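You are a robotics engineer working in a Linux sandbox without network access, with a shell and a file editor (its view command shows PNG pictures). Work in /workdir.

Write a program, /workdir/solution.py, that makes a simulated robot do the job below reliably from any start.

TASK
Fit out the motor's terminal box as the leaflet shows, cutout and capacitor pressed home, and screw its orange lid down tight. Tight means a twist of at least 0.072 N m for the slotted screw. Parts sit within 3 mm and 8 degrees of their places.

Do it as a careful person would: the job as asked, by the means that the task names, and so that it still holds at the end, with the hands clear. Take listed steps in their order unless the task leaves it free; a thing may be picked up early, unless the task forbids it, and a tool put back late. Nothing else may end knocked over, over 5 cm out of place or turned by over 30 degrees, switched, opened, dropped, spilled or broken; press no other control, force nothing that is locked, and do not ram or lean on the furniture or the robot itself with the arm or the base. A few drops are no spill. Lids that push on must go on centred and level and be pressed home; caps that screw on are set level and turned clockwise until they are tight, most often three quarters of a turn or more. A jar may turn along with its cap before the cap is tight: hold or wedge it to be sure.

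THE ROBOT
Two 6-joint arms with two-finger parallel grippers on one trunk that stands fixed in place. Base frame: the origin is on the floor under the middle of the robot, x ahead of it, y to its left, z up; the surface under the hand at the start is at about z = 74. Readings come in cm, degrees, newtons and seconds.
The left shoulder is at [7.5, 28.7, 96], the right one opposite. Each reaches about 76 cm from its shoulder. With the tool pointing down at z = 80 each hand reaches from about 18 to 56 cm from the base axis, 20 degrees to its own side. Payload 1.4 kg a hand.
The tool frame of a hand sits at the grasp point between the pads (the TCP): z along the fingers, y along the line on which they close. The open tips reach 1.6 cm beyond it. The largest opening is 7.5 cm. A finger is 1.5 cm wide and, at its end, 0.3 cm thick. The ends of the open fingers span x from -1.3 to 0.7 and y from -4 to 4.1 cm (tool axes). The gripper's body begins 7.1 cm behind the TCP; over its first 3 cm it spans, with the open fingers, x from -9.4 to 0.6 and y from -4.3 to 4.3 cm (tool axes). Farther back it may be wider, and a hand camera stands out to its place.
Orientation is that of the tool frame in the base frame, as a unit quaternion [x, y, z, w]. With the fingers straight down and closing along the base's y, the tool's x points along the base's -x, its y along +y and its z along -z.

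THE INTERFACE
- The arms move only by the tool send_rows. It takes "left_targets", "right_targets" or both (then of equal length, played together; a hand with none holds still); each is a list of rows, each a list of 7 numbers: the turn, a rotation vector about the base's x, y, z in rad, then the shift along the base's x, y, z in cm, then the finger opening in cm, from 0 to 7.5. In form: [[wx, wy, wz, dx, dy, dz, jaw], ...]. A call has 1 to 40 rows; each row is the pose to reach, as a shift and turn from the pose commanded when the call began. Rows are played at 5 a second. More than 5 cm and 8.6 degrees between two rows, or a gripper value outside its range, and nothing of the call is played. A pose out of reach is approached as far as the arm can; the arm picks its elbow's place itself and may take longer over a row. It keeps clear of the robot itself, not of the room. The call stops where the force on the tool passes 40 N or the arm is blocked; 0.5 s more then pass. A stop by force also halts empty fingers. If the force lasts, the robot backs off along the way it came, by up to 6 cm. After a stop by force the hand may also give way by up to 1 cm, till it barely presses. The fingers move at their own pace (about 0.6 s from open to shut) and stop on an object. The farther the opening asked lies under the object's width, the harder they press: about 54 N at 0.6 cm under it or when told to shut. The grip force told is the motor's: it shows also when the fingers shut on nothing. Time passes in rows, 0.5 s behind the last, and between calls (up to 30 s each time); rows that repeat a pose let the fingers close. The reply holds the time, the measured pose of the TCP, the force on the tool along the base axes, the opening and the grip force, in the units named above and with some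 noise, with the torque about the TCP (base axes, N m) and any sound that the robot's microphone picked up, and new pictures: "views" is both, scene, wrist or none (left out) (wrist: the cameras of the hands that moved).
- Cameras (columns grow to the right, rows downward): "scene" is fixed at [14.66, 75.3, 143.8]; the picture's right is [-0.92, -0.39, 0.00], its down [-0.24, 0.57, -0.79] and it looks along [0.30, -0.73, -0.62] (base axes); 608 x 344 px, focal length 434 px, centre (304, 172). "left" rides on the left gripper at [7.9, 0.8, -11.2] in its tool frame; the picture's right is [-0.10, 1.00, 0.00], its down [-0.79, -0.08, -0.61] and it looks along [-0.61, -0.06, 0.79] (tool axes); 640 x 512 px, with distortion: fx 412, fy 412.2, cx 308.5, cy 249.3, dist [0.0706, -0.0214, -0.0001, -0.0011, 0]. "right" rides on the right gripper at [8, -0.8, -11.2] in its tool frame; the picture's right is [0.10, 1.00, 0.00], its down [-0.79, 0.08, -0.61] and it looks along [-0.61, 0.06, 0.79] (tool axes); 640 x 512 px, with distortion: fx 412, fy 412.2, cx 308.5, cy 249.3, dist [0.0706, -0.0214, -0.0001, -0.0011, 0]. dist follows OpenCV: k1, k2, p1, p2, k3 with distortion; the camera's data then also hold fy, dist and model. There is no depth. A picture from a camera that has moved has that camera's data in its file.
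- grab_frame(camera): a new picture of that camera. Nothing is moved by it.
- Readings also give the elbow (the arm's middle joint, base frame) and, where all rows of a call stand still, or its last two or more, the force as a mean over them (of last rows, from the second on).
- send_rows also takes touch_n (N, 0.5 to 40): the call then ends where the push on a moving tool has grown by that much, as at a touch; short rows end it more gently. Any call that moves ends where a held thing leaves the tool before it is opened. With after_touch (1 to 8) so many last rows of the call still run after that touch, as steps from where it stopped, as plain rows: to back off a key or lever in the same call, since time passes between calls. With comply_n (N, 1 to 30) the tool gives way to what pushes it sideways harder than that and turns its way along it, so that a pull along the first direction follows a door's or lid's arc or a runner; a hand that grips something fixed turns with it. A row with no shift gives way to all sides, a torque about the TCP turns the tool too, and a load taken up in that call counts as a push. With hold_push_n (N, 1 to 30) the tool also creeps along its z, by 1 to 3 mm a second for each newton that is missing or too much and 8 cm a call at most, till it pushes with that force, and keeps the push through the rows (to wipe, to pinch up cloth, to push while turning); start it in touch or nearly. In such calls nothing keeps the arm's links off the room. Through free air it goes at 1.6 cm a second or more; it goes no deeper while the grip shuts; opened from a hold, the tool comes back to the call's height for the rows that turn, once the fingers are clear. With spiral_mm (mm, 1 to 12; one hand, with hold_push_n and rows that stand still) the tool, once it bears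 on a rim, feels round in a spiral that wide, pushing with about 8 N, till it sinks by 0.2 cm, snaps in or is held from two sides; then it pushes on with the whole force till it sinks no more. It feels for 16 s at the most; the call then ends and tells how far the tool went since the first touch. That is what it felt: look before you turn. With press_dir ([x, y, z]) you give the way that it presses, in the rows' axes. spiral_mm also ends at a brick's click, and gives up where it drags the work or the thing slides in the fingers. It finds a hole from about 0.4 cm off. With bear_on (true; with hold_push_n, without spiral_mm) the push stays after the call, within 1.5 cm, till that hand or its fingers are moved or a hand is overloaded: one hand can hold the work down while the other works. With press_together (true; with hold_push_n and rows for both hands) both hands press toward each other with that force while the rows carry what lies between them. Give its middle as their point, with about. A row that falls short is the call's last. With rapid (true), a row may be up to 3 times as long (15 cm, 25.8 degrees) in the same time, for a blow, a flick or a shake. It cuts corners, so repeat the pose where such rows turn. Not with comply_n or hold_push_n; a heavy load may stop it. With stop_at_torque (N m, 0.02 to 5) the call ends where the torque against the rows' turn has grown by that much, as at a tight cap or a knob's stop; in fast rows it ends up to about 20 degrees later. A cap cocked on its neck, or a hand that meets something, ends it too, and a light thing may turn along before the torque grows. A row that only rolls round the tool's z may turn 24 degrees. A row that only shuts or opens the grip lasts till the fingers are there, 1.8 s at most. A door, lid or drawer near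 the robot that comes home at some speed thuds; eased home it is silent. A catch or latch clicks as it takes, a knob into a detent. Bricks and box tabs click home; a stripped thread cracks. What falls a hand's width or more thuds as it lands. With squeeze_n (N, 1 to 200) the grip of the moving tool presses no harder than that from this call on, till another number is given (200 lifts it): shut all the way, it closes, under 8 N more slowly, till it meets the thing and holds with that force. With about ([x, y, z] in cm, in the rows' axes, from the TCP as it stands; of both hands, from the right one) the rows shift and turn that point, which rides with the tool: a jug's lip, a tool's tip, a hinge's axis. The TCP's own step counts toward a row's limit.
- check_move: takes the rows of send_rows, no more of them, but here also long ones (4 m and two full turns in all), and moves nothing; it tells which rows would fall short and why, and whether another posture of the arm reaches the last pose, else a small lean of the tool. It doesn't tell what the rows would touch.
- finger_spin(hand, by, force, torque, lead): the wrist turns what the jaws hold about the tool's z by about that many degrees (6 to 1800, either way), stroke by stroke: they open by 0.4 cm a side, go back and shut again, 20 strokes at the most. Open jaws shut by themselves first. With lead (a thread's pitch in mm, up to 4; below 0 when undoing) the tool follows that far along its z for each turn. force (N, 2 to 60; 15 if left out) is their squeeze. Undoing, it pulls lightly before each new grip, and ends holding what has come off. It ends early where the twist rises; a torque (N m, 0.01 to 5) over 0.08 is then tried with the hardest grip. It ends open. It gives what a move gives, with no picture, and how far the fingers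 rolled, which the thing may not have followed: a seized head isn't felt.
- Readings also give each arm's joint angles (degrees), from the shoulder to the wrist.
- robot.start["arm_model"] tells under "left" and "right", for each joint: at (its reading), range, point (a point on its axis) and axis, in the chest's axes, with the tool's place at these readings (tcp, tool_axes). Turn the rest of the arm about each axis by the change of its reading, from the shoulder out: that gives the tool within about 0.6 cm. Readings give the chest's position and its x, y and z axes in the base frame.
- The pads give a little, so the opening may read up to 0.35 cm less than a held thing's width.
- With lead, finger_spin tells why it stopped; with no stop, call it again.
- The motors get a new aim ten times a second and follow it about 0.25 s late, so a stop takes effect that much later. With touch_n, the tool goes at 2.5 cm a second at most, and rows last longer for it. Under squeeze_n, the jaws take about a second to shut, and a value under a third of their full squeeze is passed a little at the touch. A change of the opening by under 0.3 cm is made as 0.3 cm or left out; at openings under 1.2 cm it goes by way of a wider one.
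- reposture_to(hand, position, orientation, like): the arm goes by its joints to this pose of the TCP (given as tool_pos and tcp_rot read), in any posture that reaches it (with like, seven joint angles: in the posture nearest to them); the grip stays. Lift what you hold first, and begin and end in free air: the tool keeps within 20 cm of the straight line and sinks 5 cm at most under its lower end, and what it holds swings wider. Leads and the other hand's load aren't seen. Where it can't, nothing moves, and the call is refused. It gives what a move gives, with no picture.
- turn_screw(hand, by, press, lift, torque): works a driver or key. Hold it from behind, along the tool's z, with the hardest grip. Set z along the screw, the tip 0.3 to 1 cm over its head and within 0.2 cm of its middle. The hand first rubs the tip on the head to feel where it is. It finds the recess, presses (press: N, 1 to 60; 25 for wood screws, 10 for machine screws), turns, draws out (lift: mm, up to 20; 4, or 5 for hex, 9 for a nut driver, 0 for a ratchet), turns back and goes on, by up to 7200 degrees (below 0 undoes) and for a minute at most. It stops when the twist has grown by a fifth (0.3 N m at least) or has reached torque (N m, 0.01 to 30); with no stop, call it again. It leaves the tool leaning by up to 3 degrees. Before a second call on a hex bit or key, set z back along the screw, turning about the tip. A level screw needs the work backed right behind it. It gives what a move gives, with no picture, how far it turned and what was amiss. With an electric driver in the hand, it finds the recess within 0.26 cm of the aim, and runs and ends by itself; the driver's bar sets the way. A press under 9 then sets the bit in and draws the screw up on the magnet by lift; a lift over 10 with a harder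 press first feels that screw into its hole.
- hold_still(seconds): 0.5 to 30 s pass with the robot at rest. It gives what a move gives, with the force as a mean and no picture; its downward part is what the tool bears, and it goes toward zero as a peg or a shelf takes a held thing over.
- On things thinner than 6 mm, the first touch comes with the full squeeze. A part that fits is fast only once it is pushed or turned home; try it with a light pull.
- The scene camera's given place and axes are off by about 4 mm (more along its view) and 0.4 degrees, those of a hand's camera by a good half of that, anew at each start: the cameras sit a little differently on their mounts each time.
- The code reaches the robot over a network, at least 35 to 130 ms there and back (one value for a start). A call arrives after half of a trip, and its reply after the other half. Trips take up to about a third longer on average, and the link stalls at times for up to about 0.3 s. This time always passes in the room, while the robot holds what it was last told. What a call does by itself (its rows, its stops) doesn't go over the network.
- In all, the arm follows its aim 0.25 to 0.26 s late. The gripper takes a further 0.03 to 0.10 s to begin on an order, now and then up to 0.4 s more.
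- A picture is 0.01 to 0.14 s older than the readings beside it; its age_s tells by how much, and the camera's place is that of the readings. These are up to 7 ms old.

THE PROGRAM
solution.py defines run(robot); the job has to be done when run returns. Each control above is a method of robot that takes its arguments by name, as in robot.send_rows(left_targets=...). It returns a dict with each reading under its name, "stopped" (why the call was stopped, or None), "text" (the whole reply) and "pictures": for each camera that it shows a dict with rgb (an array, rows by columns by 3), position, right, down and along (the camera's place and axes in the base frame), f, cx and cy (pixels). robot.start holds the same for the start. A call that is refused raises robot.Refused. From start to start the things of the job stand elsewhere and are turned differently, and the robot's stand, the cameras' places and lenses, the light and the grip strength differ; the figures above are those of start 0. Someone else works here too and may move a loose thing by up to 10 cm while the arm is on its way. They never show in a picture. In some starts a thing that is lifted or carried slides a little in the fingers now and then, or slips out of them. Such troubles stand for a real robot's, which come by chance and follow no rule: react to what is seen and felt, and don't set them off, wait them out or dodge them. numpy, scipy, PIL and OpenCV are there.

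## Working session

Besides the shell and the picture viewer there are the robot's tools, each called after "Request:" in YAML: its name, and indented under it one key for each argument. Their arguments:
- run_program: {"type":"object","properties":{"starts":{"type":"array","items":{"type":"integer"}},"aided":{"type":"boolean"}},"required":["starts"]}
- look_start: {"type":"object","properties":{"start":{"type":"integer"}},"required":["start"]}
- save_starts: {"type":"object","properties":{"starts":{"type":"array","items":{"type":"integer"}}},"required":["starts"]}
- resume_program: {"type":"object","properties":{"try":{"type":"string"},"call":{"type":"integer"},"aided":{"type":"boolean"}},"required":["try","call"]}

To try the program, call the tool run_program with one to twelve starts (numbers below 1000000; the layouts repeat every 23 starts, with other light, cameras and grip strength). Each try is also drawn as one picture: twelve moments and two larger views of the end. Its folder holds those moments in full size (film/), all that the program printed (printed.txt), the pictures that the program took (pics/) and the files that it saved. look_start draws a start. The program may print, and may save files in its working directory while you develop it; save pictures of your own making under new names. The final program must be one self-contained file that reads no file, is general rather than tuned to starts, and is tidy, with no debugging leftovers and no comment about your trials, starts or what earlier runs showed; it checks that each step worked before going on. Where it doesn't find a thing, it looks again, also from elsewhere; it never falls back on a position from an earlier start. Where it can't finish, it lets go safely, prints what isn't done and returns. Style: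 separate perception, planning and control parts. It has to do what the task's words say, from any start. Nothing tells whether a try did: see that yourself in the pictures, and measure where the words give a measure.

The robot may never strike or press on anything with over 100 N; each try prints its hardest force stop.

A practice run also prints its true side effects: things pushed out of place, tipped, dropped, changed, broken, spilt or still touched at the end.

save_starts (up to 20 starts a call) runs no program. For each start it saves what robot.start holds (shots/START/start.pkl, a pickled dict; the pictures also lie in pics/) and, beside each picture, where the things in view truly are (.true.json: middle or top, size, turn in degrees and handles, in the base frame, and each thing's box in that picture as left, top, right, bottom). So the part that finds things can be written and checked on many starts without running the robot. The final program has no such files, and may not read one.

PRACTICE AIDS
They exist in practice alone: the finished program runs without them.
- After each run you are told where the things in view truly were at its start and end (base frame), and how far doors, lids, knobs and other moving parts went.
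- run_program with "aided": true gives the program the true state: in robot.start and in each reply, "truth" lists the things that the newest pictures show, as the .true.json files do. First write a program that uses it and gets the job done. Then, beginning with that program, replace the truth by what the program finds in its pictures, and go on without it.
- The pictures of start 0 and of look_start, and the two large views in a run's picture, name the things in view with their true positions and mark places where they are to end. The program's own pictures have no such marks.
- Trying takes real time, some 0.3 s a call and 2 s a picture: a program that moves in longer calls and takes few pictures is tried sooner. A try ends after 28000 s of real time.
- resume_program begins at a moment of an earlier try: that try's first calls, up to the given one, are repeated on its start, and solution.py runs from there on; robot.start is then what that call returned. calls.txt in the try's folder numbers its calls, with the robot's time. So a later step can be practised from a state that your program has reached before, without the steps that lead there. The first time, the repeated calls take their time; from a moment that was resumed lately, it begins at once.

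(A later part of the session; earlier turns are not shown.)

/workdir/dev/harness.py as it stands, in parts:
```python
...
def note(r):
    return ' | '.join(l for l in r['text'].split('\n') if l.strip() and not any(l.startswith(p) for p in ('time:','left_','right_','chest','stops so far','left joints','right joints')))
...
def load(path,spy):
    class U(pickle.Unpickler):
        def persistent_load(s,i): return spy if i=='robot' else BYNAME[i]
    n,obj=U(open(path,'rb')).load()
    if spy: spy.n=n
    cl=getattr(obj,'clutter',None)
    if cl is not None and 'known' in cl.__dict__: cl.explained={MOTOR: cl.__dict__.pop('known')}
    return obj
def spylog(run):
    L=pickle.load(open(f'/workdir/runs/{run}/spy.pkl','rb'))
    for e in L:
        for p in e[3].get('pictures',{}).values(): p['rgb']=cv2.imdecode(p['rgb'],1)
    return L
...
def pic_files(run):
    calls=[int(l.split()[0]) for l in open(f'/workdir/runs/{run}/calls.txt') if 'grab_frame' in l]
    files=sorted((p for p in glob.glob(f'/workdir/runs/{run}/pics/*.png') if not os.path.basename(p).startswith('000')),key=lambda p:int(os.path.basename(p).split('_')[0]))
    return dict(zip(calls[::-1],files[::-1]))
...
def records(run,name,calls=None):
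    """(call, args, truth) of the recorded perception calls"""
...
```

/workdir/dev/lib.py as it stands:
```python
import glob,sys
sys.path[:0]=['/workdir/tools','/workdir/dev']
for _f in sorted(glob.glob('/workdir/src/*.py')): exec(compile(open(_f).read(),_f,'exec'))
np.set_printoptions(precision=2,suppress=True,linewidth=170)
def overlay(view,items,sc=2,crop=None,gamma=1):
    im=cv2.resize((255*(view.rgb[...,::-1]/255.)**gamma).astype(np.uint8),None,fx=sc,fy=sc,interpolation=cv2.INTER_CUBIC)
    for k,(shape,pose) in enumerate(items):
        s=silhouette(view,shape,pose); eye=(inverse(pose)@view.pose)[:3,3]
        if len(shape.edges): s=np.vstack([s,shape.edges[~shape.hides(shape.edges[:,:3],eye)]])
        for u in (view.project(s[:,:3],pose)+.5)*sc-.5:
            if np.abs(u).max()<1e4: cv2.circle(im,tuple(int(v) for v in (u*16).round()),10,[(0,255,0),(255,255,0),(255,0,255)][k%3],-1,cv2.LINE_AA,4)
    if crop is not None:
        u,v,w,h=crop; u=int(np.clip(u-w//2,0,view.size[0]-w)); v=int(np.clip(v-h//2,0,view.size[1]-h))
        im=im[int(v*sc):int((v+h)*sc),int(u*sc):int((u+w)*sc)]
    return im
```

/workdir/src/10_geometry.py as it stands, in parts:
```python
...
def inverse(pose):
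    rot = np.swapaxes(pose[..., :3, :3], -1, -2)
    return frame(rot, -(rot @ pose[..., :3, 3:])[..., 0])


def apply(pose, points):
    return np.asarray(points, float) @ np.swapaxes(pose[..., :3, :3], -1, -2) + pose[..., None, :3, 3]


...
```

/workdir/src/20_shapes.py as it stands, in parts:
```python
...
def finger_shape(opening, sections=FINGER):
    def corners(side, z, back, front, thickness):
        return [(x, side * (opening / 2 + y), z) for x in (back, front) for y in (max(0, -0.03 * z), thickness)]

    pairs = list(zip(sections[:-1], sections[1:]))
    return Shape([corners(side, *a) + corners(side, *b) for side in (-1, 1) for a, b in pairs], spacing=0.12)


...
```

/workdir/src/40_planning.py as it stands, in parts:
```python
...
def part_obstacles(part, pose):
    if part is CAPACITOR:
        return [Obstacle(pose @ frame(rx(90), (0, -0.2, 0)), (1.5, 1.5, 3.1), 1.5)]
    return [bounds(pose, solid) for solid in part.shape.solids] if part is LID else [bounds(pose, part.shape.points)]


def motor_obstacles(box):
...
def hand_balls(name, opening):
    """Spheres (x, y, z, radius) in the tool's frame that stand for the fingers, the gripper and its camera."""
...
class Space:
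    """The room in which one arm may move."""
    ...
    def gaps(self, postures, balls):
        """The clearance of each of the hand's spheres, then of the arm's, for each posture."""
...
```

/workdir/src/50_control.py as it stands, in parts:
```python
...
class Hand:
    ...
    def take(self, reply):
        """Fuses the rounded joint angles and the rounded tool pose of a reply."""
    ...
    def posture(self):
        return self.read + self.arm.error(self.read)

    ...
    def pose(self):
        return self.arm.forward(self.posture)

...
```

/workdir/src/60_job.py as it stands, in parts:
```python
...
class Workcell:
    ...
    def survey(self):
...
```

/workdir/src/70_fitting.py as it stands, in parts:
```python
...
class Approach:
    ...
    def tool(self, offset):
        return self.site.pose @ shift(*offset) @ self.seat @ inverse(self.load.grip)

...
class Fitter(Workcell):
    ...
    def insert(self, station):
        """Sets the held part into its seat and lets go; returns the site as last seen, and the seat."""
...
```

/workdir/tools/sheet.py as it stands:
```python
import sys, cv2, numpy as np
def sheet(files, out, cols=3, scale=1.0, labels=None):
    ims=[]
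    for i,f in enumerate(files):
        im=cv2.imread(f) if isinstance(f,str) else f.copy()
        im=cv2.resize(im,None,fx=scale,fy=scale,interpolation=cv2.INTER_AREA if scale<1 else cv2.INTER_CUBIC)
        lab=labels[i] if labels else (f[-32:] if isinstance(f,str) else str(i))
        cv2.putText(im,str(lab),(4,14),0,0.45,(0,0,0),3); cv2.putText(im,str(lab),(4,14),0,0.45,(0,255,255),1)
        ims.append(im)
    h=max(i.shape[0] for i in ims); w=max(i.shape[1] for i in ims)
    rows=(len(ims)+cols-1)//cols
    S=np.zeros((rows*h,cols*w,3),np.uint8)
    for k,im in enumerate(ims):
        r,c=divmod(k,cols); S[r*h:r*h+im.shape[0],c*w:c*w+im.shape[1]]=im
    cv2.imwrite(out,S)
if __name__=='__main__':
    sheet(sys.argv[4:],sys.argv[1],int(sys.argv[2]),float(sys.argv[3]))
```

```bash
cd /workdir/dev && cat > t1.py <<'E'
from harness import *
for run,calls in (('065_start40',range(472,485)),('065_start40',range(452,462)),('065_start50',range(560,570))):
    c=load(f'/workdir/runs/{run}/survey.ck',None); L=spylog(run); print(run)
    for n,k,kw,q,tag in L:
        if n in calls and k=='send_rows':
            name='left' if 'left_targets' in kw else 'right'; h=c.hands[name]; h.take(q); T=h.pose
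            low=apply(T,finger_shape(h.opening).points)[:,2].min()-TABLE_Z
            body=apply(T,[(-9.4,y,-7.1) for y in(-4.3,4.3)])[:,2].min()-TABLE_Z
            print(n,name,len(kw[name+'_targets']),np.round(kw[name+'_targets'][-1][3:],2),T[:3,3].round(2),f'lean {np.degrees(np.arccos(-T[2,2])):.1f} low {low:.2f} body {body:.2f}',h.force,h.opening)
E
python t1.py
```

```text
065_start40
472 right 20 [ 12.1  -34.11  21.42   7.5 ] [ 42.16 -25.97  99.9 ] lean 17.6 low 23.29 body 32.62 [3.3 0.5 0.6] 7.49
473 right 20 [-21.41 -21.92   6.73   7.5 ] [ 20.73 -46.73 106.36] lean 29.9 low 30.76 body 43.18 [ 1.3 -0.6  1.1] 7.49
474 right 3 [0.  0.  0.  7.5] [ 20.73 -46.74 106.36] lean 29.9 low 30.75 body 43.18 [ 1.  -0.5  0.1] 7.49
475 left 20 [ 18.23 -28.19 -20.1    2.08] [37.56 18.09 86.68] lean 29.8 low 10.83 body 13.75 [-0.2  0.1  0.5] 2.05
476 left 10 [ -4.78 -11.33  -8.25   2.08] [32.64  6.52 78.33] lean 39.5 low 2.84 body 3.82 [-0.5 -0.4  1.3] 2.05
478 left 16 [-0.11 -0.5  -3.31  2.08] [32.55  5.84 75.72] lean 39.6 low 0.23 body 1.20 [-1.5  0.   4.2] 2.05
480 left 16 [0.22 0.25 0.46 2.08] [32.74  6.14 75.75] lean 39.7 low 0.26 body 1.19 [-1.9 -0.3  2.8] 2.05
482 left 1 [0. 0. 0. 0.] [32.82  6.08 75.75] lean 39.8 low 0.26 body 1.16 [-0.3 -0.7  2.9] 0.0
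483 left 1 [0.   0.   0.   2.08] [33.24  5.92 75.82] lean 39.7 low 0.31 body 1.19 [1.3 0.  3. ] 2.08
484 left 3 [ 0.47 -0.31  3.09  2.08] [33.19  5.88 78.16] lean 39.9 low 2.66 body 3.52 [ 0.2 -0.3 -1.6] 2.11
065_start40
452 right 12 [-2.01  0.06 -0.41  2.08] [ 40.44 -33.22  78.09] lean 5.1 low 2.54 body 10.32 [ 1.8 -0.1 -0.8] 2.11
454 right 16 [ 0.09 -0.01 -3.08  2.08] [ 40.77 -33.43  75.58] lean 4.2 low 0.04 body 7.95 [-0.6 -0.1  2.4] 2.11
456 right 16 [-0.08  0.22 -0.    2.08] [ 40.69 -33.22  75.58] lean 4.1 low 0.04 body 7.97 [-0.2 -0.3  2.5] 2.11
458 right 1 [0. 0. 0. 0.] [ 40.67 -33.23  75.58] lean 4.2 low 0.04 body 7.97 [-1.  -0.1  0.6] 0.77
459 right 2 [ 0.09 -0.13  2.89  0.  ] [ 40.47 -33.25  77.79] lean 4.6 low 2.25 body 10.10 [ 0.1  0.8 -0.3] 0.77
460 right 2 [0. 0. 0. 0.] [ 40.52 -33.25  77.84] lean 4.5 low 2.30 body 10.17 [ 0.6 -0.6 -1.3] 0.77
065_start50
560 right 20 [-22.3  -22.9    5.64   7.5 ] [ 21.33 -46.83 107.05] lean 29.4 low 31.37 body 43.75 [-0.7  0.2 -2.3] 7.5
561 right 4 [-1.23 -0.15 -0.    7.5 ] [ 20.17 -46.97 107.06] lean 30.1 low 31.47 body 43.92 [-0.4  0.   1. ] 7.5
562 left 20 [ 18.08 -21.69 -12.63   2.08] [40.06 27.65 95.03] lean 21.1 low 19.12 body 25.24 [1.  0.3 0.9] 2.12
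563 left 19 [-10.22 -22.77 -17.72   2.08] [31.75  5.52 78.2 ] lean 39.2 low 2.71 body 3.75 [0.4 0.8 0. ] 2.12
565 left 16 [-0.14 -1.01 -3.15  2.08] [31.57  4.49 75.94] lean 39.6 low 0.44 body 1.37 [-0.7  1.5  5.3] 2.1
567 left 16 [0.26 0.05 0.48 2.08] [31.79  4.53 75.89] lean 39.4 low 0.40 body 1.41 [-0.3  0.6  1.9] 2.12
569 left 1 [0. 0. 0. 0.] [31.86  4.49 75.91] lean 39.4 low 0.42 body 1.43 [-0.8  0.4  2.4] 0.72
```

```bash
cd /workdir && ls runs/065_start40/film runs/065_start50/film | tr '\n' ' '; python - <<'E'
import sys; sys.path.insert(0,'dev')
from harness import *
f=pic_files('065_start40'); g=pic_files('065_start50')
os.system(f"python tools/sheet.py tmp/a.jpg 3 0.8 {f[477]} {f[481]} runs/065_start40/481_tips.jpg {g[564]} {g[568]} runs/065_start50/568_tips.jpg")
E
```

```text
runs/065_start40/film: 00_0s.png 01_50s.png 02_88s.png 03_166s.png 04_269s.png 05_378s.png 06_590s.png 07_774s.png 08_965s.png 09_1196s.png 10_1399s.png 11_1643s.png  runs/065_start50/film: 00_0s.png 01_52s.png 02_94s.png 03_182s.png 04_297s.png 05_415s.png 06_634s.png 07_830s.png 08_1029s.png 09_1272s.png 10_1485s.png 11_1803s.png 
```

View /workdir/tmp/a.jpg

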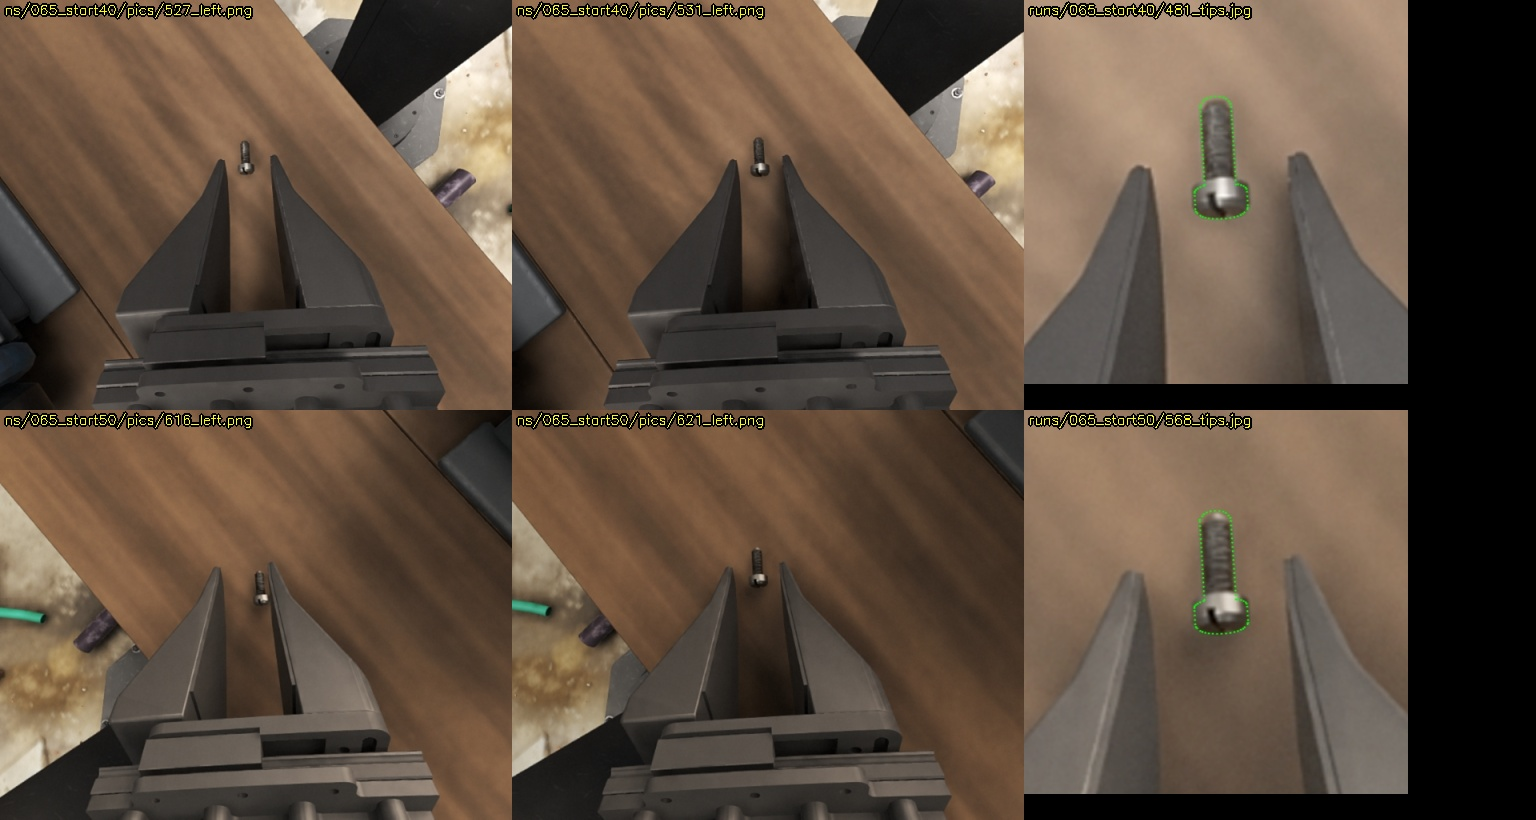

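```bash
cd /workdir/dev && cat > t1.py <<'E'
from harness import *
import glob,re
rows=[]
for run in sorted(os.path.basename(p) for p in glob.glob('/workdir/runs/06[345]_*')):
    c=load(f'/workdir/runs/{run}/survey.ck',None); L=spylog(run); calls=sorted(int(os.path.basename(p).split('_')[0]) for p in glob.glob(f'/workdir/runs/{run}/*_tips.jpg'))
    by={e[0]:e for e in L}
    for n in calls:
        if n+2 in calls or n+1 not in by or by[n+1][1]!='send_rows': continue
        _,k,kw,q,_=by[n-1]; name='left' if 'left_targets' in kw else 'right'; h=c.hands[name]; h.take(q); T=h.pose
        if abs(T[2,1])>.06: continue
        low=apply(T,finger_shape(h.opening).points)[:,2].min()-TABLE_Z
        rows.append((np.degrees(np.arccos(-T[2,2]))*np.sign(T[2,0]),low,by[n+1][3][name+'_opening']))
R=np.array(rows)
for a in range(-50,46,5):
    m=(R[:,0]>=a)&(R[:,0]<a+5)
    if m.any(): print(a,m.sum(),f'low {R[m,1].mean():.2f} sd {R[m,1].std():.2f}',np.sort(R[m,2])[:7])
E
python t1.py
```

```text
-45 2 low -0.06 sd 0.20 [0.77 0.77]
-40 33 low 0.19 sd 0.22 [0.7  0.7  0.72 0.73 0.74 0.74 0.74]
-35 29 low 0.17 sd 0.25 [0.74 0.75 0.75 0.75 0.75 0.75 0.75]
-30 7 low 0.09 sd 0.07 [0.74 0.75 0.76 0.76 0.76 0.76 0.77]
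-25 29 low 0.16 sd 0.17 [0.74 0.75 0.76 0.76 0.76 0.76 0.76]
-20 4 low 0.16 sd 0.20 [0.76 0.77 0.78 0.79]
-15 4 low -0.05 sd 0.06 [0.76 0.77 0.77 0.78]
-10 1 low 0.04 sd 0.00 [0.73]
-5 11 low 0.08 sd 0.13 [0.76 0.77 0.77 0.78 0.78 0.78 1.7 ]
0 20 low 0.09 sd 0.12 [0.75 0.76 0.76 0.76 0.76 0.76 0.76]
5 5 low 0.19 sd 0.12 [0.76 0.76 0.78 1.73 1.73]
10 5 low 0.06 sd 0.11 [0.76 0.76 0.77 0.77 1.72]
15 6 low 0.04 sd 0.07 [0.75 0.76 0.76 0.77 0.77 0.78]
20 3 low 0.29 sd 0.23 [0.75 0.76 0.76]
25 3 low 0.37 sd 0.36 [0.75 0.76 0.77]
30 1 low 0.25 sd 0.00 [0.77]
35 32 low 0.31 sd 0.18 [0. 0. 0. 0. 0. 0. 0.]
40 1 low 0.49 sd 0.00 [0.74]
```

```bash
cd /workdir/dev && cat > t4.py <<'E'
from harness import *
import glob,re
rows=[]
for run in sorted(os.path.basename(p) for p in glob.glob('/workdir/runs/'+sys.argv[1]+'_*')):
    groups=[]; last=-9; pick=None
    for n,a,truth in records(run,'fit_held'):
        v,part,grip=a[:3]
        if part is not SCREW: continue
        lean=np.degrees(np.arccos(-v.tool[2,2]))*np.sign(v.tool[2,0])
        if len(a)<4 or not a[3]: pick=lean; groups.append([]); continue
        site=a[3][-1][1]; lid=[t for t in truth if 'lid' in t['name']]; est=v.tool@grip
        s=[t for t in truth if 'slotted' in t['name'] and np.linalg.norm(np.array(t['centre'])-est[:3,3])<2.5]
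        if not lid or not s: continue
        rel=np.array(s[0]['centre'])-lid[0]['centre']+(0,0,1.33)
        mid=apply(est,[(0,0,-.565)])[0]-site[:3,3]
        groups[-1].append((pick,lean,v.opening,*(apply(grip,[(0,0,.165)])[0]),*((rel-mid)@v.tool[:3,:3]),s[0]['centre'][2]-88.6,n))
    for g in groups:
        if len(g)>3:
            g=np.array(g); m=np.median(g,0); rows.append((m[0],f'{run[-7:]} pick {m[0]:4.0f} ins {m[1]:4.0f} op {m[2]:.2f} est {m[3]:5.2f} {m[5]:.2f} true {m[3]+m[6]:5.2f} {m[5]+m[8]:.2f} dy {m[7]:5.2f} lowest {g[:,9].min():.1f} n {len(set(g[:,10]))}'))
for r in sorted(rows): print(r[1])
E
python t4.py 065
```

```text
start51 pick  -40 ins   40 op 0.74 est  0.04 1.23 true  0.04 1.38 dy -0.02 lowest 0.4 n 7
start55 pick  -40 ins   40 op 0.76 est  0.20 1.31 true  0.04 1.49 dy -0.04 lowest 0.4 n 7
start45 pick  -40 ins   40 op 0.77 est  0.15 1.30 true  0.03 1.40 dy  0.12 lowest 0.4 n 10
start55 pick  -40 ins   40 op 0.76 est  0.17 1.28 true  0.18 1.37 dy  0.03 lowest 0.4 n 8
start47 pick  -40 ins   40 op 0.74 est  0.14 1.21 true  0.01 1.52 dy  0.01 lowest 0.4 n 7
start45 pick  -40 ins   41 op 0.76 est  0.14 1.24 true  0.08 1.40 dy  0.01 lowest 0.4 n 7
start50 pick  -40 ins   41 op 0.70 est  0.15 1.38 true  0.01 1.64 dy -0.08 lowest 0.4 n 8
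start49 pick  -40 ins   41 op 0.76 est  0.12 1.31 true  0.02 1.41 dy  0.02 lowest 0.4 n 7
start51 pick  -40 ins   40 op 0.74 est  0.09 1.24 true -0.05 1.38 dy  0.09 lowest 0.4 n 8
start40 pick  -40 ins   39 op 0.77 est  0.13 1.19 true  0.07 1.40 dy  0.04 lowest 0.4 n 9
start46 pick  -40 ins   40 op 0.76 est  0.14 1.29 true -0.02 1.61 dy -0.11 lowest 0.4 n 7
start40 pick  -40 ins   40 op 0.77 est  0.20 1.20 true  0.05 1.34 dy -0.04 lowest 0.4 n 7
start37 pick  -40 ins   42 op 0.74 est  0.13 1.31 true  0.09 1.61 dy  0.04 lowest 0.4 n 11
start49 pick  -40 ins   40 op 0.75 est  0.11 1.24 true  0.04 1.34 dy  0.04 lowest 0.4 n 10
start45 pick  -40 ins   40 op 0.76 est  0.13 1.24 true  0.10 1.36 dy  0.12 lowest 0.4 n 7
start51 pick  -40 ins   42 op 0.73 est  0.05 1.27 true -0.10 1.38 dy  0.16 lowest 0.4 n 18
start46 pick  -40 ins   40 op 0.76 est  0.21 1.12 true -0.07 1.44 dy -0.03 lowest 0.4 n 7
start50 pick  -40 ins   40 op 0.75 est  0.23 1.23 true  0.10 1.52 dy -0.00 lowest 0.4 n 10
start40 pick  -40 ins   40 op 0.77 est  0.21 1.11 true  0.04 1.46 dy -0.09 lowest 0.4 n 8
start53 pick  -40 ins   39 op 0.76 est  0.15 1.25 true  0.01 1.50 dy -0.01 lowest 0.4 n 7
start30 pick  -39 ins   40 op 0.75 est  0.13 1.33 true  0.02 1.45 dy -0.03 lowest 0.4 n 8
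start50 pick  -39 ins   39 op 0.75 est  0.24 1.17 true -0.00 1.45 dy -0.04 lowest 0.4 n 7
start55 pick  -39 ins   40 op 0.76 est  0.29 1.28 true  0.35 1.24 dy  0.01 lowest 0.5 n 8
start30 pick  -39 ins   41 op 0.75 est  0.21 1.15 true  0.03 1.51 dy -0.06 lowest 0.5 n 13
start37 pick  -39 ins   40 op 0.74 est  0.18 1.13 true -0.08 1.43 dy -0.04 lowest 0.4 n 7
start30 pick  -39 ins   40 op 0.75 est  0.21 1.25 true  0.13 1.40 dy -0.05 lowest 0.4 n 11
start53 pick  -39 ins   40 op 0.76 est  0.20 1.23 true  0.07 1.41 dy -0.00 lowest 0.4 n 7
start47 pick  -39 ins   40 op 0.74 est  0.13 1.32 true -0.01 1.42 dy -0.03 lowest 0.4 n 7
start55 pick  -35 ins   45 op 0.76 est -0.00 1.33 true -0.17 1.50 dy  0.03 lowest 0.4 n 7
start37 pick  -30 ins   50 op 0.74 est  0.09 1.36 true  0.01 1.68 dy -0.01 lowest 0.4 n 29
start47 pick  -30 ins   50 op 0.77 est -0.07 1.25 true -0.21 1.53 dy  0.05 lowest 0.4 n 10
start45 pick  -30 ins   49 op 0.76 est -0.03 1.28 true -0.14 1.52 dy  0.08 lowest 0.4 n 7
start46 pick  -25 ins   55 op 0.76 est -0.10 1.20 true -0.27 1.35 dy  0.05 lowest 0.4 n 7
start49 pick  -25 ins   55 op 0.78 est -0.15 1.29 true -0.18 1.32 dy  0.05 lowest 0.4 n 8
start53 pick  -20 ins   60 op 0.76 est -0.10 1.21 true -0.24 1.40 dy -0.12 lowest 0.4 n 7
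start47 pick  -14 ins   64 op 0.77 est -0.18 1.09 true -0.37 1.28 dy -0.02 lowest 0.5 n 7
start53 pick   25 ins  -56 op 0.76 est -0.04 1.13 true -0.17 1.36 dy -0.09 lowest 0.4 n 9
start37 pick   39 ins  -39 op 0.70 est  0.02 1.26 true -0.19 1.63 dy -0.02 lowest 0.4 n 8
start50 pick   40 ins  -40 op 0.72 est -0.21 1.05 true -0.47 1.61 dy -0.01 lowest 0.8 n 10
start49 pick   40 ins  -40 op 0.69 est -0.07 1.16 true -0.30 1.59 dy -0.06 lowest 0.4 n 8
start51 pick   40 ins  -40 op 0.74 est -0.30 1.07 true -0.35 1.45 dy  0.08 lowest 0.7 n 11
start51 pick   40 ins  -39 op 0.74 est -0.25 1.10 true -0.36 1.35 dy  0.08 lowest 0.8 n 20
start30 pick   40 ins  -40 op 0.75 est -0.19 1.11 true -0.36 1.43 dy -0.05 lowest 0.4 n 11
```

```bash
cd /workdir/dev && cat > t1.py <<'E'
from harness import *
run='065_start37'; last=None
for name in ('fit_held','find_seated','head_height','find_again'):
  for n,a,truth in records(run,name):
    m=[t for t in truth if 'motor' in t['name']]
    if m and (m[0]['centre'],m[0]['yaw'])!=last: last=(m[0]['centre'],m[0]['yaw']); print(name,n,last)
c=load(f'/workdir/runs/{run}/survey.ck',None)
for n,k,kw,q,tag in spylog(run):
    if k=='send_rows':
        name='left' if 'left_targets' in kw else 'right'; f=np.array(q[name+'_force'])
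        if np.linalg.norm(f[:2])>7 and n>250: print(n,name,q[name+'_tool_pos'],f,note(q)[:100])
E
python t1.py | head -50
```

```text
fit_held 86 ([42.1, -29.3, 81.3], -135.0)
fit_held 327 ([42.1, -28.9, 81.3], -138.0)
find_seated 109 ([42.1, -29.3, 81.3], -135.0)
find_seated 375 ([42.1, -28.9, 81.3], -138.0)
find_again 80 ([42.1, -29.3, 81.3], -135.0)
find_again 321 ([42.1, -28.9, 81.3], -138.0)
528 right [35.09, -28.61, 90.62] [-7.6 -0.6  6.2] 
```

```bash
cd /workdir/dev && cat > t1.py <<'E'
from harness import *
run='065_start37'; last=None; E=[]
for name in ('fit_held','find_seated','lid_on_box','find_again'):
  for n,a,truth in records(run,name,range(200,330)):
    m=[t for t in truth if 'motor' in t['name']]
    if m: E.append((n,m[0]['yaw']))
print(sorted(E))
E
python t1.py; cut -c1-170 ../runs/065_start37/log.txt | sed -n '/fit the grommet/,/set screw 2/p' | grep -v "grip change" | head -60
```

```text
[(221, -135.0), (228, -135.0), (231, -135.0), (233, -135.0), (235, -135.0), (237, -135.0), (246, -135.0), (252, -135.0), (259, -135.0), (262, -135.0), (265, -135.0), (268, -135.0), (272, -135.0), (281, -135.0), (287, -135.0), (295, -135.0), (298, -135.0), (300, -135.0), (302, -135.0), (304, -135.0), (306, -135.0), (308, -135.0), (310, -135.0), (315, -135.0), (321, -138.0), (327, -138.0)]
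[216 t=375] ===== fit the grommet
[219 t=383] PLAN grommet [49.05 -1.35] rest 0 score 0.98 right final lean -10 cost 5.5  true ([49.1, -1.3, 74.9], 0, 93.0)
 again [-0.32  0.01  0.   -0.08]
picked grommet right w1.4 lean -10/-10 cost 5.5 [ 0.02 -0.    1.15] [-0.05  0.01  1.3 ] 1.31
  231 aim [-0.01  0.    0.01] off [-0.15  0.19  2.87] site 0.95 part 0.74 [-0.06  1.31] (-0.1, -6.1, 2.0, 0, -180.0)
  233 aim [-0.01  0.    0.01] off [-0.14  0.12  2.73] site 0.96 part 0.80 [-0.04  1.3 ] (-0.1, -6.1, 1.9, 0, -180.0)
  235 aim [-0.01  0.    0.01] off [ 0.16 -0.12  2.59] site 0.97 part 0.82 [-0.06  1.33] (0.1, -6.4, 1.8, 0, 179.0)
  237 aim [-0.01  0.    0.01] off [ 0.05 -0.01  1.16] site 0.94 part 0.92 [-0.06  1.32] (0.1, -6.2, 0.3, 0, 179.0)
  bear 3 [ 0.03 -0.01  0.  ] [0.1 0.2 3.1]
  bear 6 [ 0.02 -0.02 -0.03] [0.5 0.2 5.5]
  bear 9 [ 0.01 -0.02 -0.08] [-0.6 -0.5  7.9]
[246 t=419] seated [-0.26 -0.62 -0.9   0.    0.01 -0.04] [(-0.1, -6.2, -1.0, 0, 179.0)]
CHECKPOINT s4 call 246 t=419.3
[246 t=419] ===== put the lid on
[249 t=426] PLAN lid [ 31.88 -64.53] rest 0 score 0.86 right final lean -5 cost 4.3  true ([32.3, -64.1, 75.7], 0, 88.0)
 again [ 0.03 -0.04 -0.09  0.24]
picked lid right w5.72 lean -5/-5 cost 4.3 [-0.13 -0.    2.39] [ 0.07 -0.01  2.45] 5.66
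  lid off [-5.5  -0.19  3.3 ]
  265 aim [-0.01  0.    0.01] off [-5.5  -0.19  3.3 ] site 1.00 part 0.90 [0.07 2.46] (-5.4, -0.1, 4.5, 0, 0.0)
  lid off [5.48 0.   2.64]
  268 aim [-0.01  0.    0.01] off [5.48 0.   2.64] site 0.95 part 0.95 [0.08 2.46] (5.6, 0.0, 3.9, 1, 0.0)
  lid off [0.1  0.02 0.44]
  lid off [-0.07  0.07  0.09]
  lid off [-0.03  0.05  0.11]
  on [-0.43  0.05  0.05  0.03 -0.05  0.11]
[281 t=485] lid_on_box [-0.05 -0.9  -0.04 -0.06  0.06  0.18] [(-0.0, 0.1, 1.3, 0, 0.0)]
CHECKPOINT s5 call 281 t=485.3
[281 t=485] ===== set screw 1
[284 t=492] PLAN screw [ 46.79 -43.09] rest 0 score 0.84 right final lean -39 cost 9.3  true ([47.1, -42.2, 74.4], 79, 73.0)
 again [-0.35 -0.23 -0.08  0.21]
  tips [-0.11 -0.06  1.43]
  tips [0.05 0.05 1.3 ]
picked screw right w0.88 lean -39/40 cost 9.3 [ 0.04 -0.    1.38] [0.08 0.01 1.25] 0.74
  298 aim [-0.01  0.    0.01] off [ 0.07 -0.16  3.05] site 0.80 part 0.97 [0.08 1.26] (-4.2, -5.6, 2.4, 1, 31.0)
  300 aim [-0.01  0.    0.01] off [-0.08 -0.02  2.38] site 0.95 part 0.89 [0.08 1.25] (-4.3, -5.5, 1.8, 2, 31.0)
  302 aim [-0.01  0.    0.01] off [-0.41 -0.53  1.97] site 0.90 part 1.00 [0.09 1.26] (-4.7, -6.0, 1.5, 3, 32.0)
  304 aim [-0.01  0.    0.01] off [-0.53  0.01  1.79] site 0.89 part 0.81 [0.1  1.27] (-4.7, -5.5, 1.3, 2, 31.0)
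  306 aim [ 0.02 -0.03  0.3 ] off [ 0.08 -0.18  2.35] site 0.95 part 0.97 [0.08 1.26] (-4.2, -5.6, 1.9, 3, 31.0)
  308 aim [ 0.02 -0.03  0.3 ] off [-0.08 -0.03  1.06] site 0.94 part 0.92 [0.08 1.26] (-4.3, -5.5, 0.6, 2, 32.0)
  310 aim [ 0.02 -0.03  0.3 ] off [-0.09 -0.03  0.87] site 0.94 part 0.81 [0.08 1.25] (-4.2, -5.4, 0.4, 0, 30.0)
[315 t=550] seated [-0.14 -0.98  0.29  0.08  0.02 -0.21] [(-4.2, -5.4, 0.4, 0, 30.0)]
CHECKPOINT s6 call 315 t=549.7
[315 t=550] ===== set screw 2
```

```bash
cd /workdir/dev && cut -c1-200 ../runs/065_start37/log.txt | sed -n '/set screw 2/,+5p'; cat > t1.py <<'E'
from harness import *
run='065_start37'
c=load(f'/workdir/runs/{run}/s6.ck',None)
for n,k,kw,q,tag in spylog(run):
    if k=='send_rows' and 311<=n<=327:
        name='left' if 'left_targets' in kw else 'right'; h=c.hands[name]; h.take(q); balls=hand_balls(name,h.opening)
        sp=Space(h.arm,motor_obstacles(c.box)+part_obstacles(LID,c.box)); g=sp.gaps(h.posture[None],balls)[0]
        print(n,name,len(kw[name+'_targets']),np.degrees(h.posture).round(),apply(inverse(c.box),[h.pose[:3,3]])[0].round(1),h.force,h.opening,'gap',g[:len(balls)].min().round(1),balls[g[:len(balls)].argmin()].round(1),g[len(balls):].round(1)[:4],note(q)[:100])
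E
python t1.py; sed -n '/^class Route/,/^@functools/p' ../src/40_planning.py
```

```text
[315 t=550] ===== set screw 2
[319 t=562] PLAN screw [ 32.5  -23.88] rest 0 score 0.81 right stop [47.76 -4.76] lean 5 cost 15.0  true ([33.1, -24.1, 74.4], 79, -21.0)
 again [-0.58  0.01 -0.03 -0.05]
  tips [-0.16  0.61  1.05]
picked screw right w1.8 lean 5/5 cost 15.0 [-0.09  0.55  1.15] [-0.14  0.54  1.05] 1.73
  grip change [ 0. -0. -0.] [-0.05 -0.01 -0.1 ] goal
311 right 1 [-25.  29. 101.  73.  33. -53.] [-3.6 -6.2  2.4] [ 0.6  0.8 -0.7] 0.74 gap 0.5 [-0.5  0.5  1.4  0.1] [4. 4. 4. 4.] 
312 right 1 [-25.  29. 101.  73.  33. -53.] [-3.6 -6.2  2.4] [-0.6  0.1 -0.8] 1.54 gap 0.4 [-0.5  0.9  1.4  0.1] [4. 4. 4. 4.] 
313 right 3 [-25.  27.  99.  77.  33. -53.] [-3.7 -6.2  4.5] [ 0.3 -0.2 -1.2] 1.54 gap 0.8 [-0.5  0.9  1.4  0.1] [4. 4. 4. 4.] 
314 right 2 [-25.  27.  99.  77.  33. -53.] [-3.7 -6.2  4.5] [ 0.1 -0.6 -0.4] 1.54 gap 0.8 [-0.4  0.9  1.   0.2] [4. 4. 4. 4.] 
316 right 20 [  6.  22. 105.  65.  56.  -5.] [-19.    3.3   7.2] [-3.4  1.1 -0.5] 7.49 gap 3.5 [-8.3 -3.3 -8.5  1.9] [4. 4. 4. 4.] 
317 right 20 [ 30.  34. 109.  51.  -5.  36.] [-14.2  -1.7  -8.6] [0.4 0.1 0.7] 7.49 gap 3.1 [-0.6 -5.  -6.2  1.6] [4. 4. 4. 4.] 
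318 right 6 [ 33.  35. 110.  48. -15.  41.] [-12.5  -1.5  -9.1] [-1.1 -2.2  0.9] 7.49 gap 2.9 [-0.  -4.4 -2.4  0.8] [4. 4. 4. 4.] 
320 right 6 [ 22.  27. 122.  35.  -4.  48.] [-10.3  -3.6 -10.5] [ 0.5 -0.4 -1. ] 3.07 gap 0.7 [-0.5 -3.3 -8.5  1.9] [3.3 4.  4.  4. ] 
322 right 16 [ 21.  32. 122.  30.  -4.  45.] [-10.1  -3.5 -13. ] [-1.2 -0.5  4.8] 3.07 gap 0.1 [-0.5  1.7  1.4  0.1] [1.5 3.  4.  4. ] 
324 right 1 [ 21.  32. 122.  30.  -4.  46.] [-10.3  -3.6 -13. ] [-1.4 -0.5  4.2] 1.73 gap 0.1 [-0.5 -1.   1.4  0.1] [1.5 3.  4.  4. ] 
325 right 2 [ 21.  28. 122.  35.  -3.  46.] [-10.3  -3.7 -10.6] [ 0.1 -0.5 -1.1] 1.73 gap 0.6 [-0.5 -3.3 -8.5  1.9] [2.9 4.  4.  4. ] 
326 right 2 [ 21.  28. 122.  35.  -3.  45.] [-10.3  -3.7 -10.6] [ 0.3 -0.1 -0.9] 1.73 gap 0.6 [-0.5 -3.3 -8.5  1.9] [2.9 4.  4.  4. ] 
class Route:
    """The search for postures from start to goal that keep a margin, except near these two."""

    def __init__(self, space, start, goal, balls, margin, rng):
        self.space, self.balls, self.margin, self.rng = space, balls, margin, rng
        self.ends = np.array([start, goal])
        self.at_ends = space.clearance(self.ends, balls) - 0.15

    def free_count(self, steps):
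        """How many of these postures are free before the first that is not."""
        away = np.linalg.norm((steps[:, None] - self.ends) * JOINT_REACH, axis=2)
        need = np.minimum(self.margin, (self.at_ends + 0.06 * self.margin * away).min(1))
        for begin in range(0, len(steps), 12):
            blocked = self.space.clearance(steps[begin : begin + 12], self.balls) < need[begin : begin + 12]
            if blocked.any():
                return begin + blocked.argmax()
        return len(steps)

    def grow(self, tree, target):
        """Extends a tree of paths towards a posture; returns the share of the way that it got."""
        path = min(tree, key=lambda p: np.linalg.norm((p[-1] - target) * JOINT_REACH))
        steps = between(path[-1], target)
        count = self.free_count(steps)
        if count:
            tree.append(np.vstack([path, steps if count == len(steps) else steps[: count * 2 // 3 + 1]]))
        return count / len(steps)

    def straightened(self, path):
        """A path with as few detours of any joint as random short cuts leave."""
        for _ in range(80):
            i, j = np.sort(np.clip(self.rng.integers(-5, len(path) + 5, 2), 0, len(path) - 1))
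            joints = self.rng.random(6) < self.rng.choice([0.3, 0.7, 1.0])
            if j - i > 2 and joints.any():
                cut = resampled(np.where(joints, np.linspace(path[i], path[j], j - i + 1), path[i : j + 1]), 1.5)
                if self.free_count(cut) == len(cut):
                    path = np.vstack([path[:i], cut, path[j + 1 :]])
        return path

    def find(self, rounds):
        trees = [[end[None]] for end in self.ends]
        if self.grow(trees[0], self.ends[1]) == 1:
            return self.ends
        low, high = self.space.arm.limits()
        low, high = np.minimum(low + 0.07, self.ends.min(0)), np.maximum(high - 0.07, self.ends.max(0))
        for k in range(rounds):
            own, other, spread = trees[k % 2], trees[1 - k % 2], self.rng.choice([0.15, 0.4, 0.9])
            target = np.clip(self.ends[k % 2] + self.rng.normal(0, spread, 6) - (0, spread, 0, 0, 0, 0), low, high)
            if self.grow(own, target) > 0 and self.grow(other, own[-1][-1]) == 1:
                return resampled(self.straightened(np.vstack([trees[0][-1], trees[1][-1][-2::-1]])), 2.8)
        return None


def plan_path(space, start, goal, balls, rng):
    for margin, rounds in ((3.0, 120), (1.8, 250), (0.9, 400)):
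        path = Route(space, start, goal, balls, margin, rng).find(rounds)
        if path is not None:
            return path
    return None


Grasps = collections.namedtuple("Grasps", "tool width cost")


@functools.lru_cache(maxsize=None)
```

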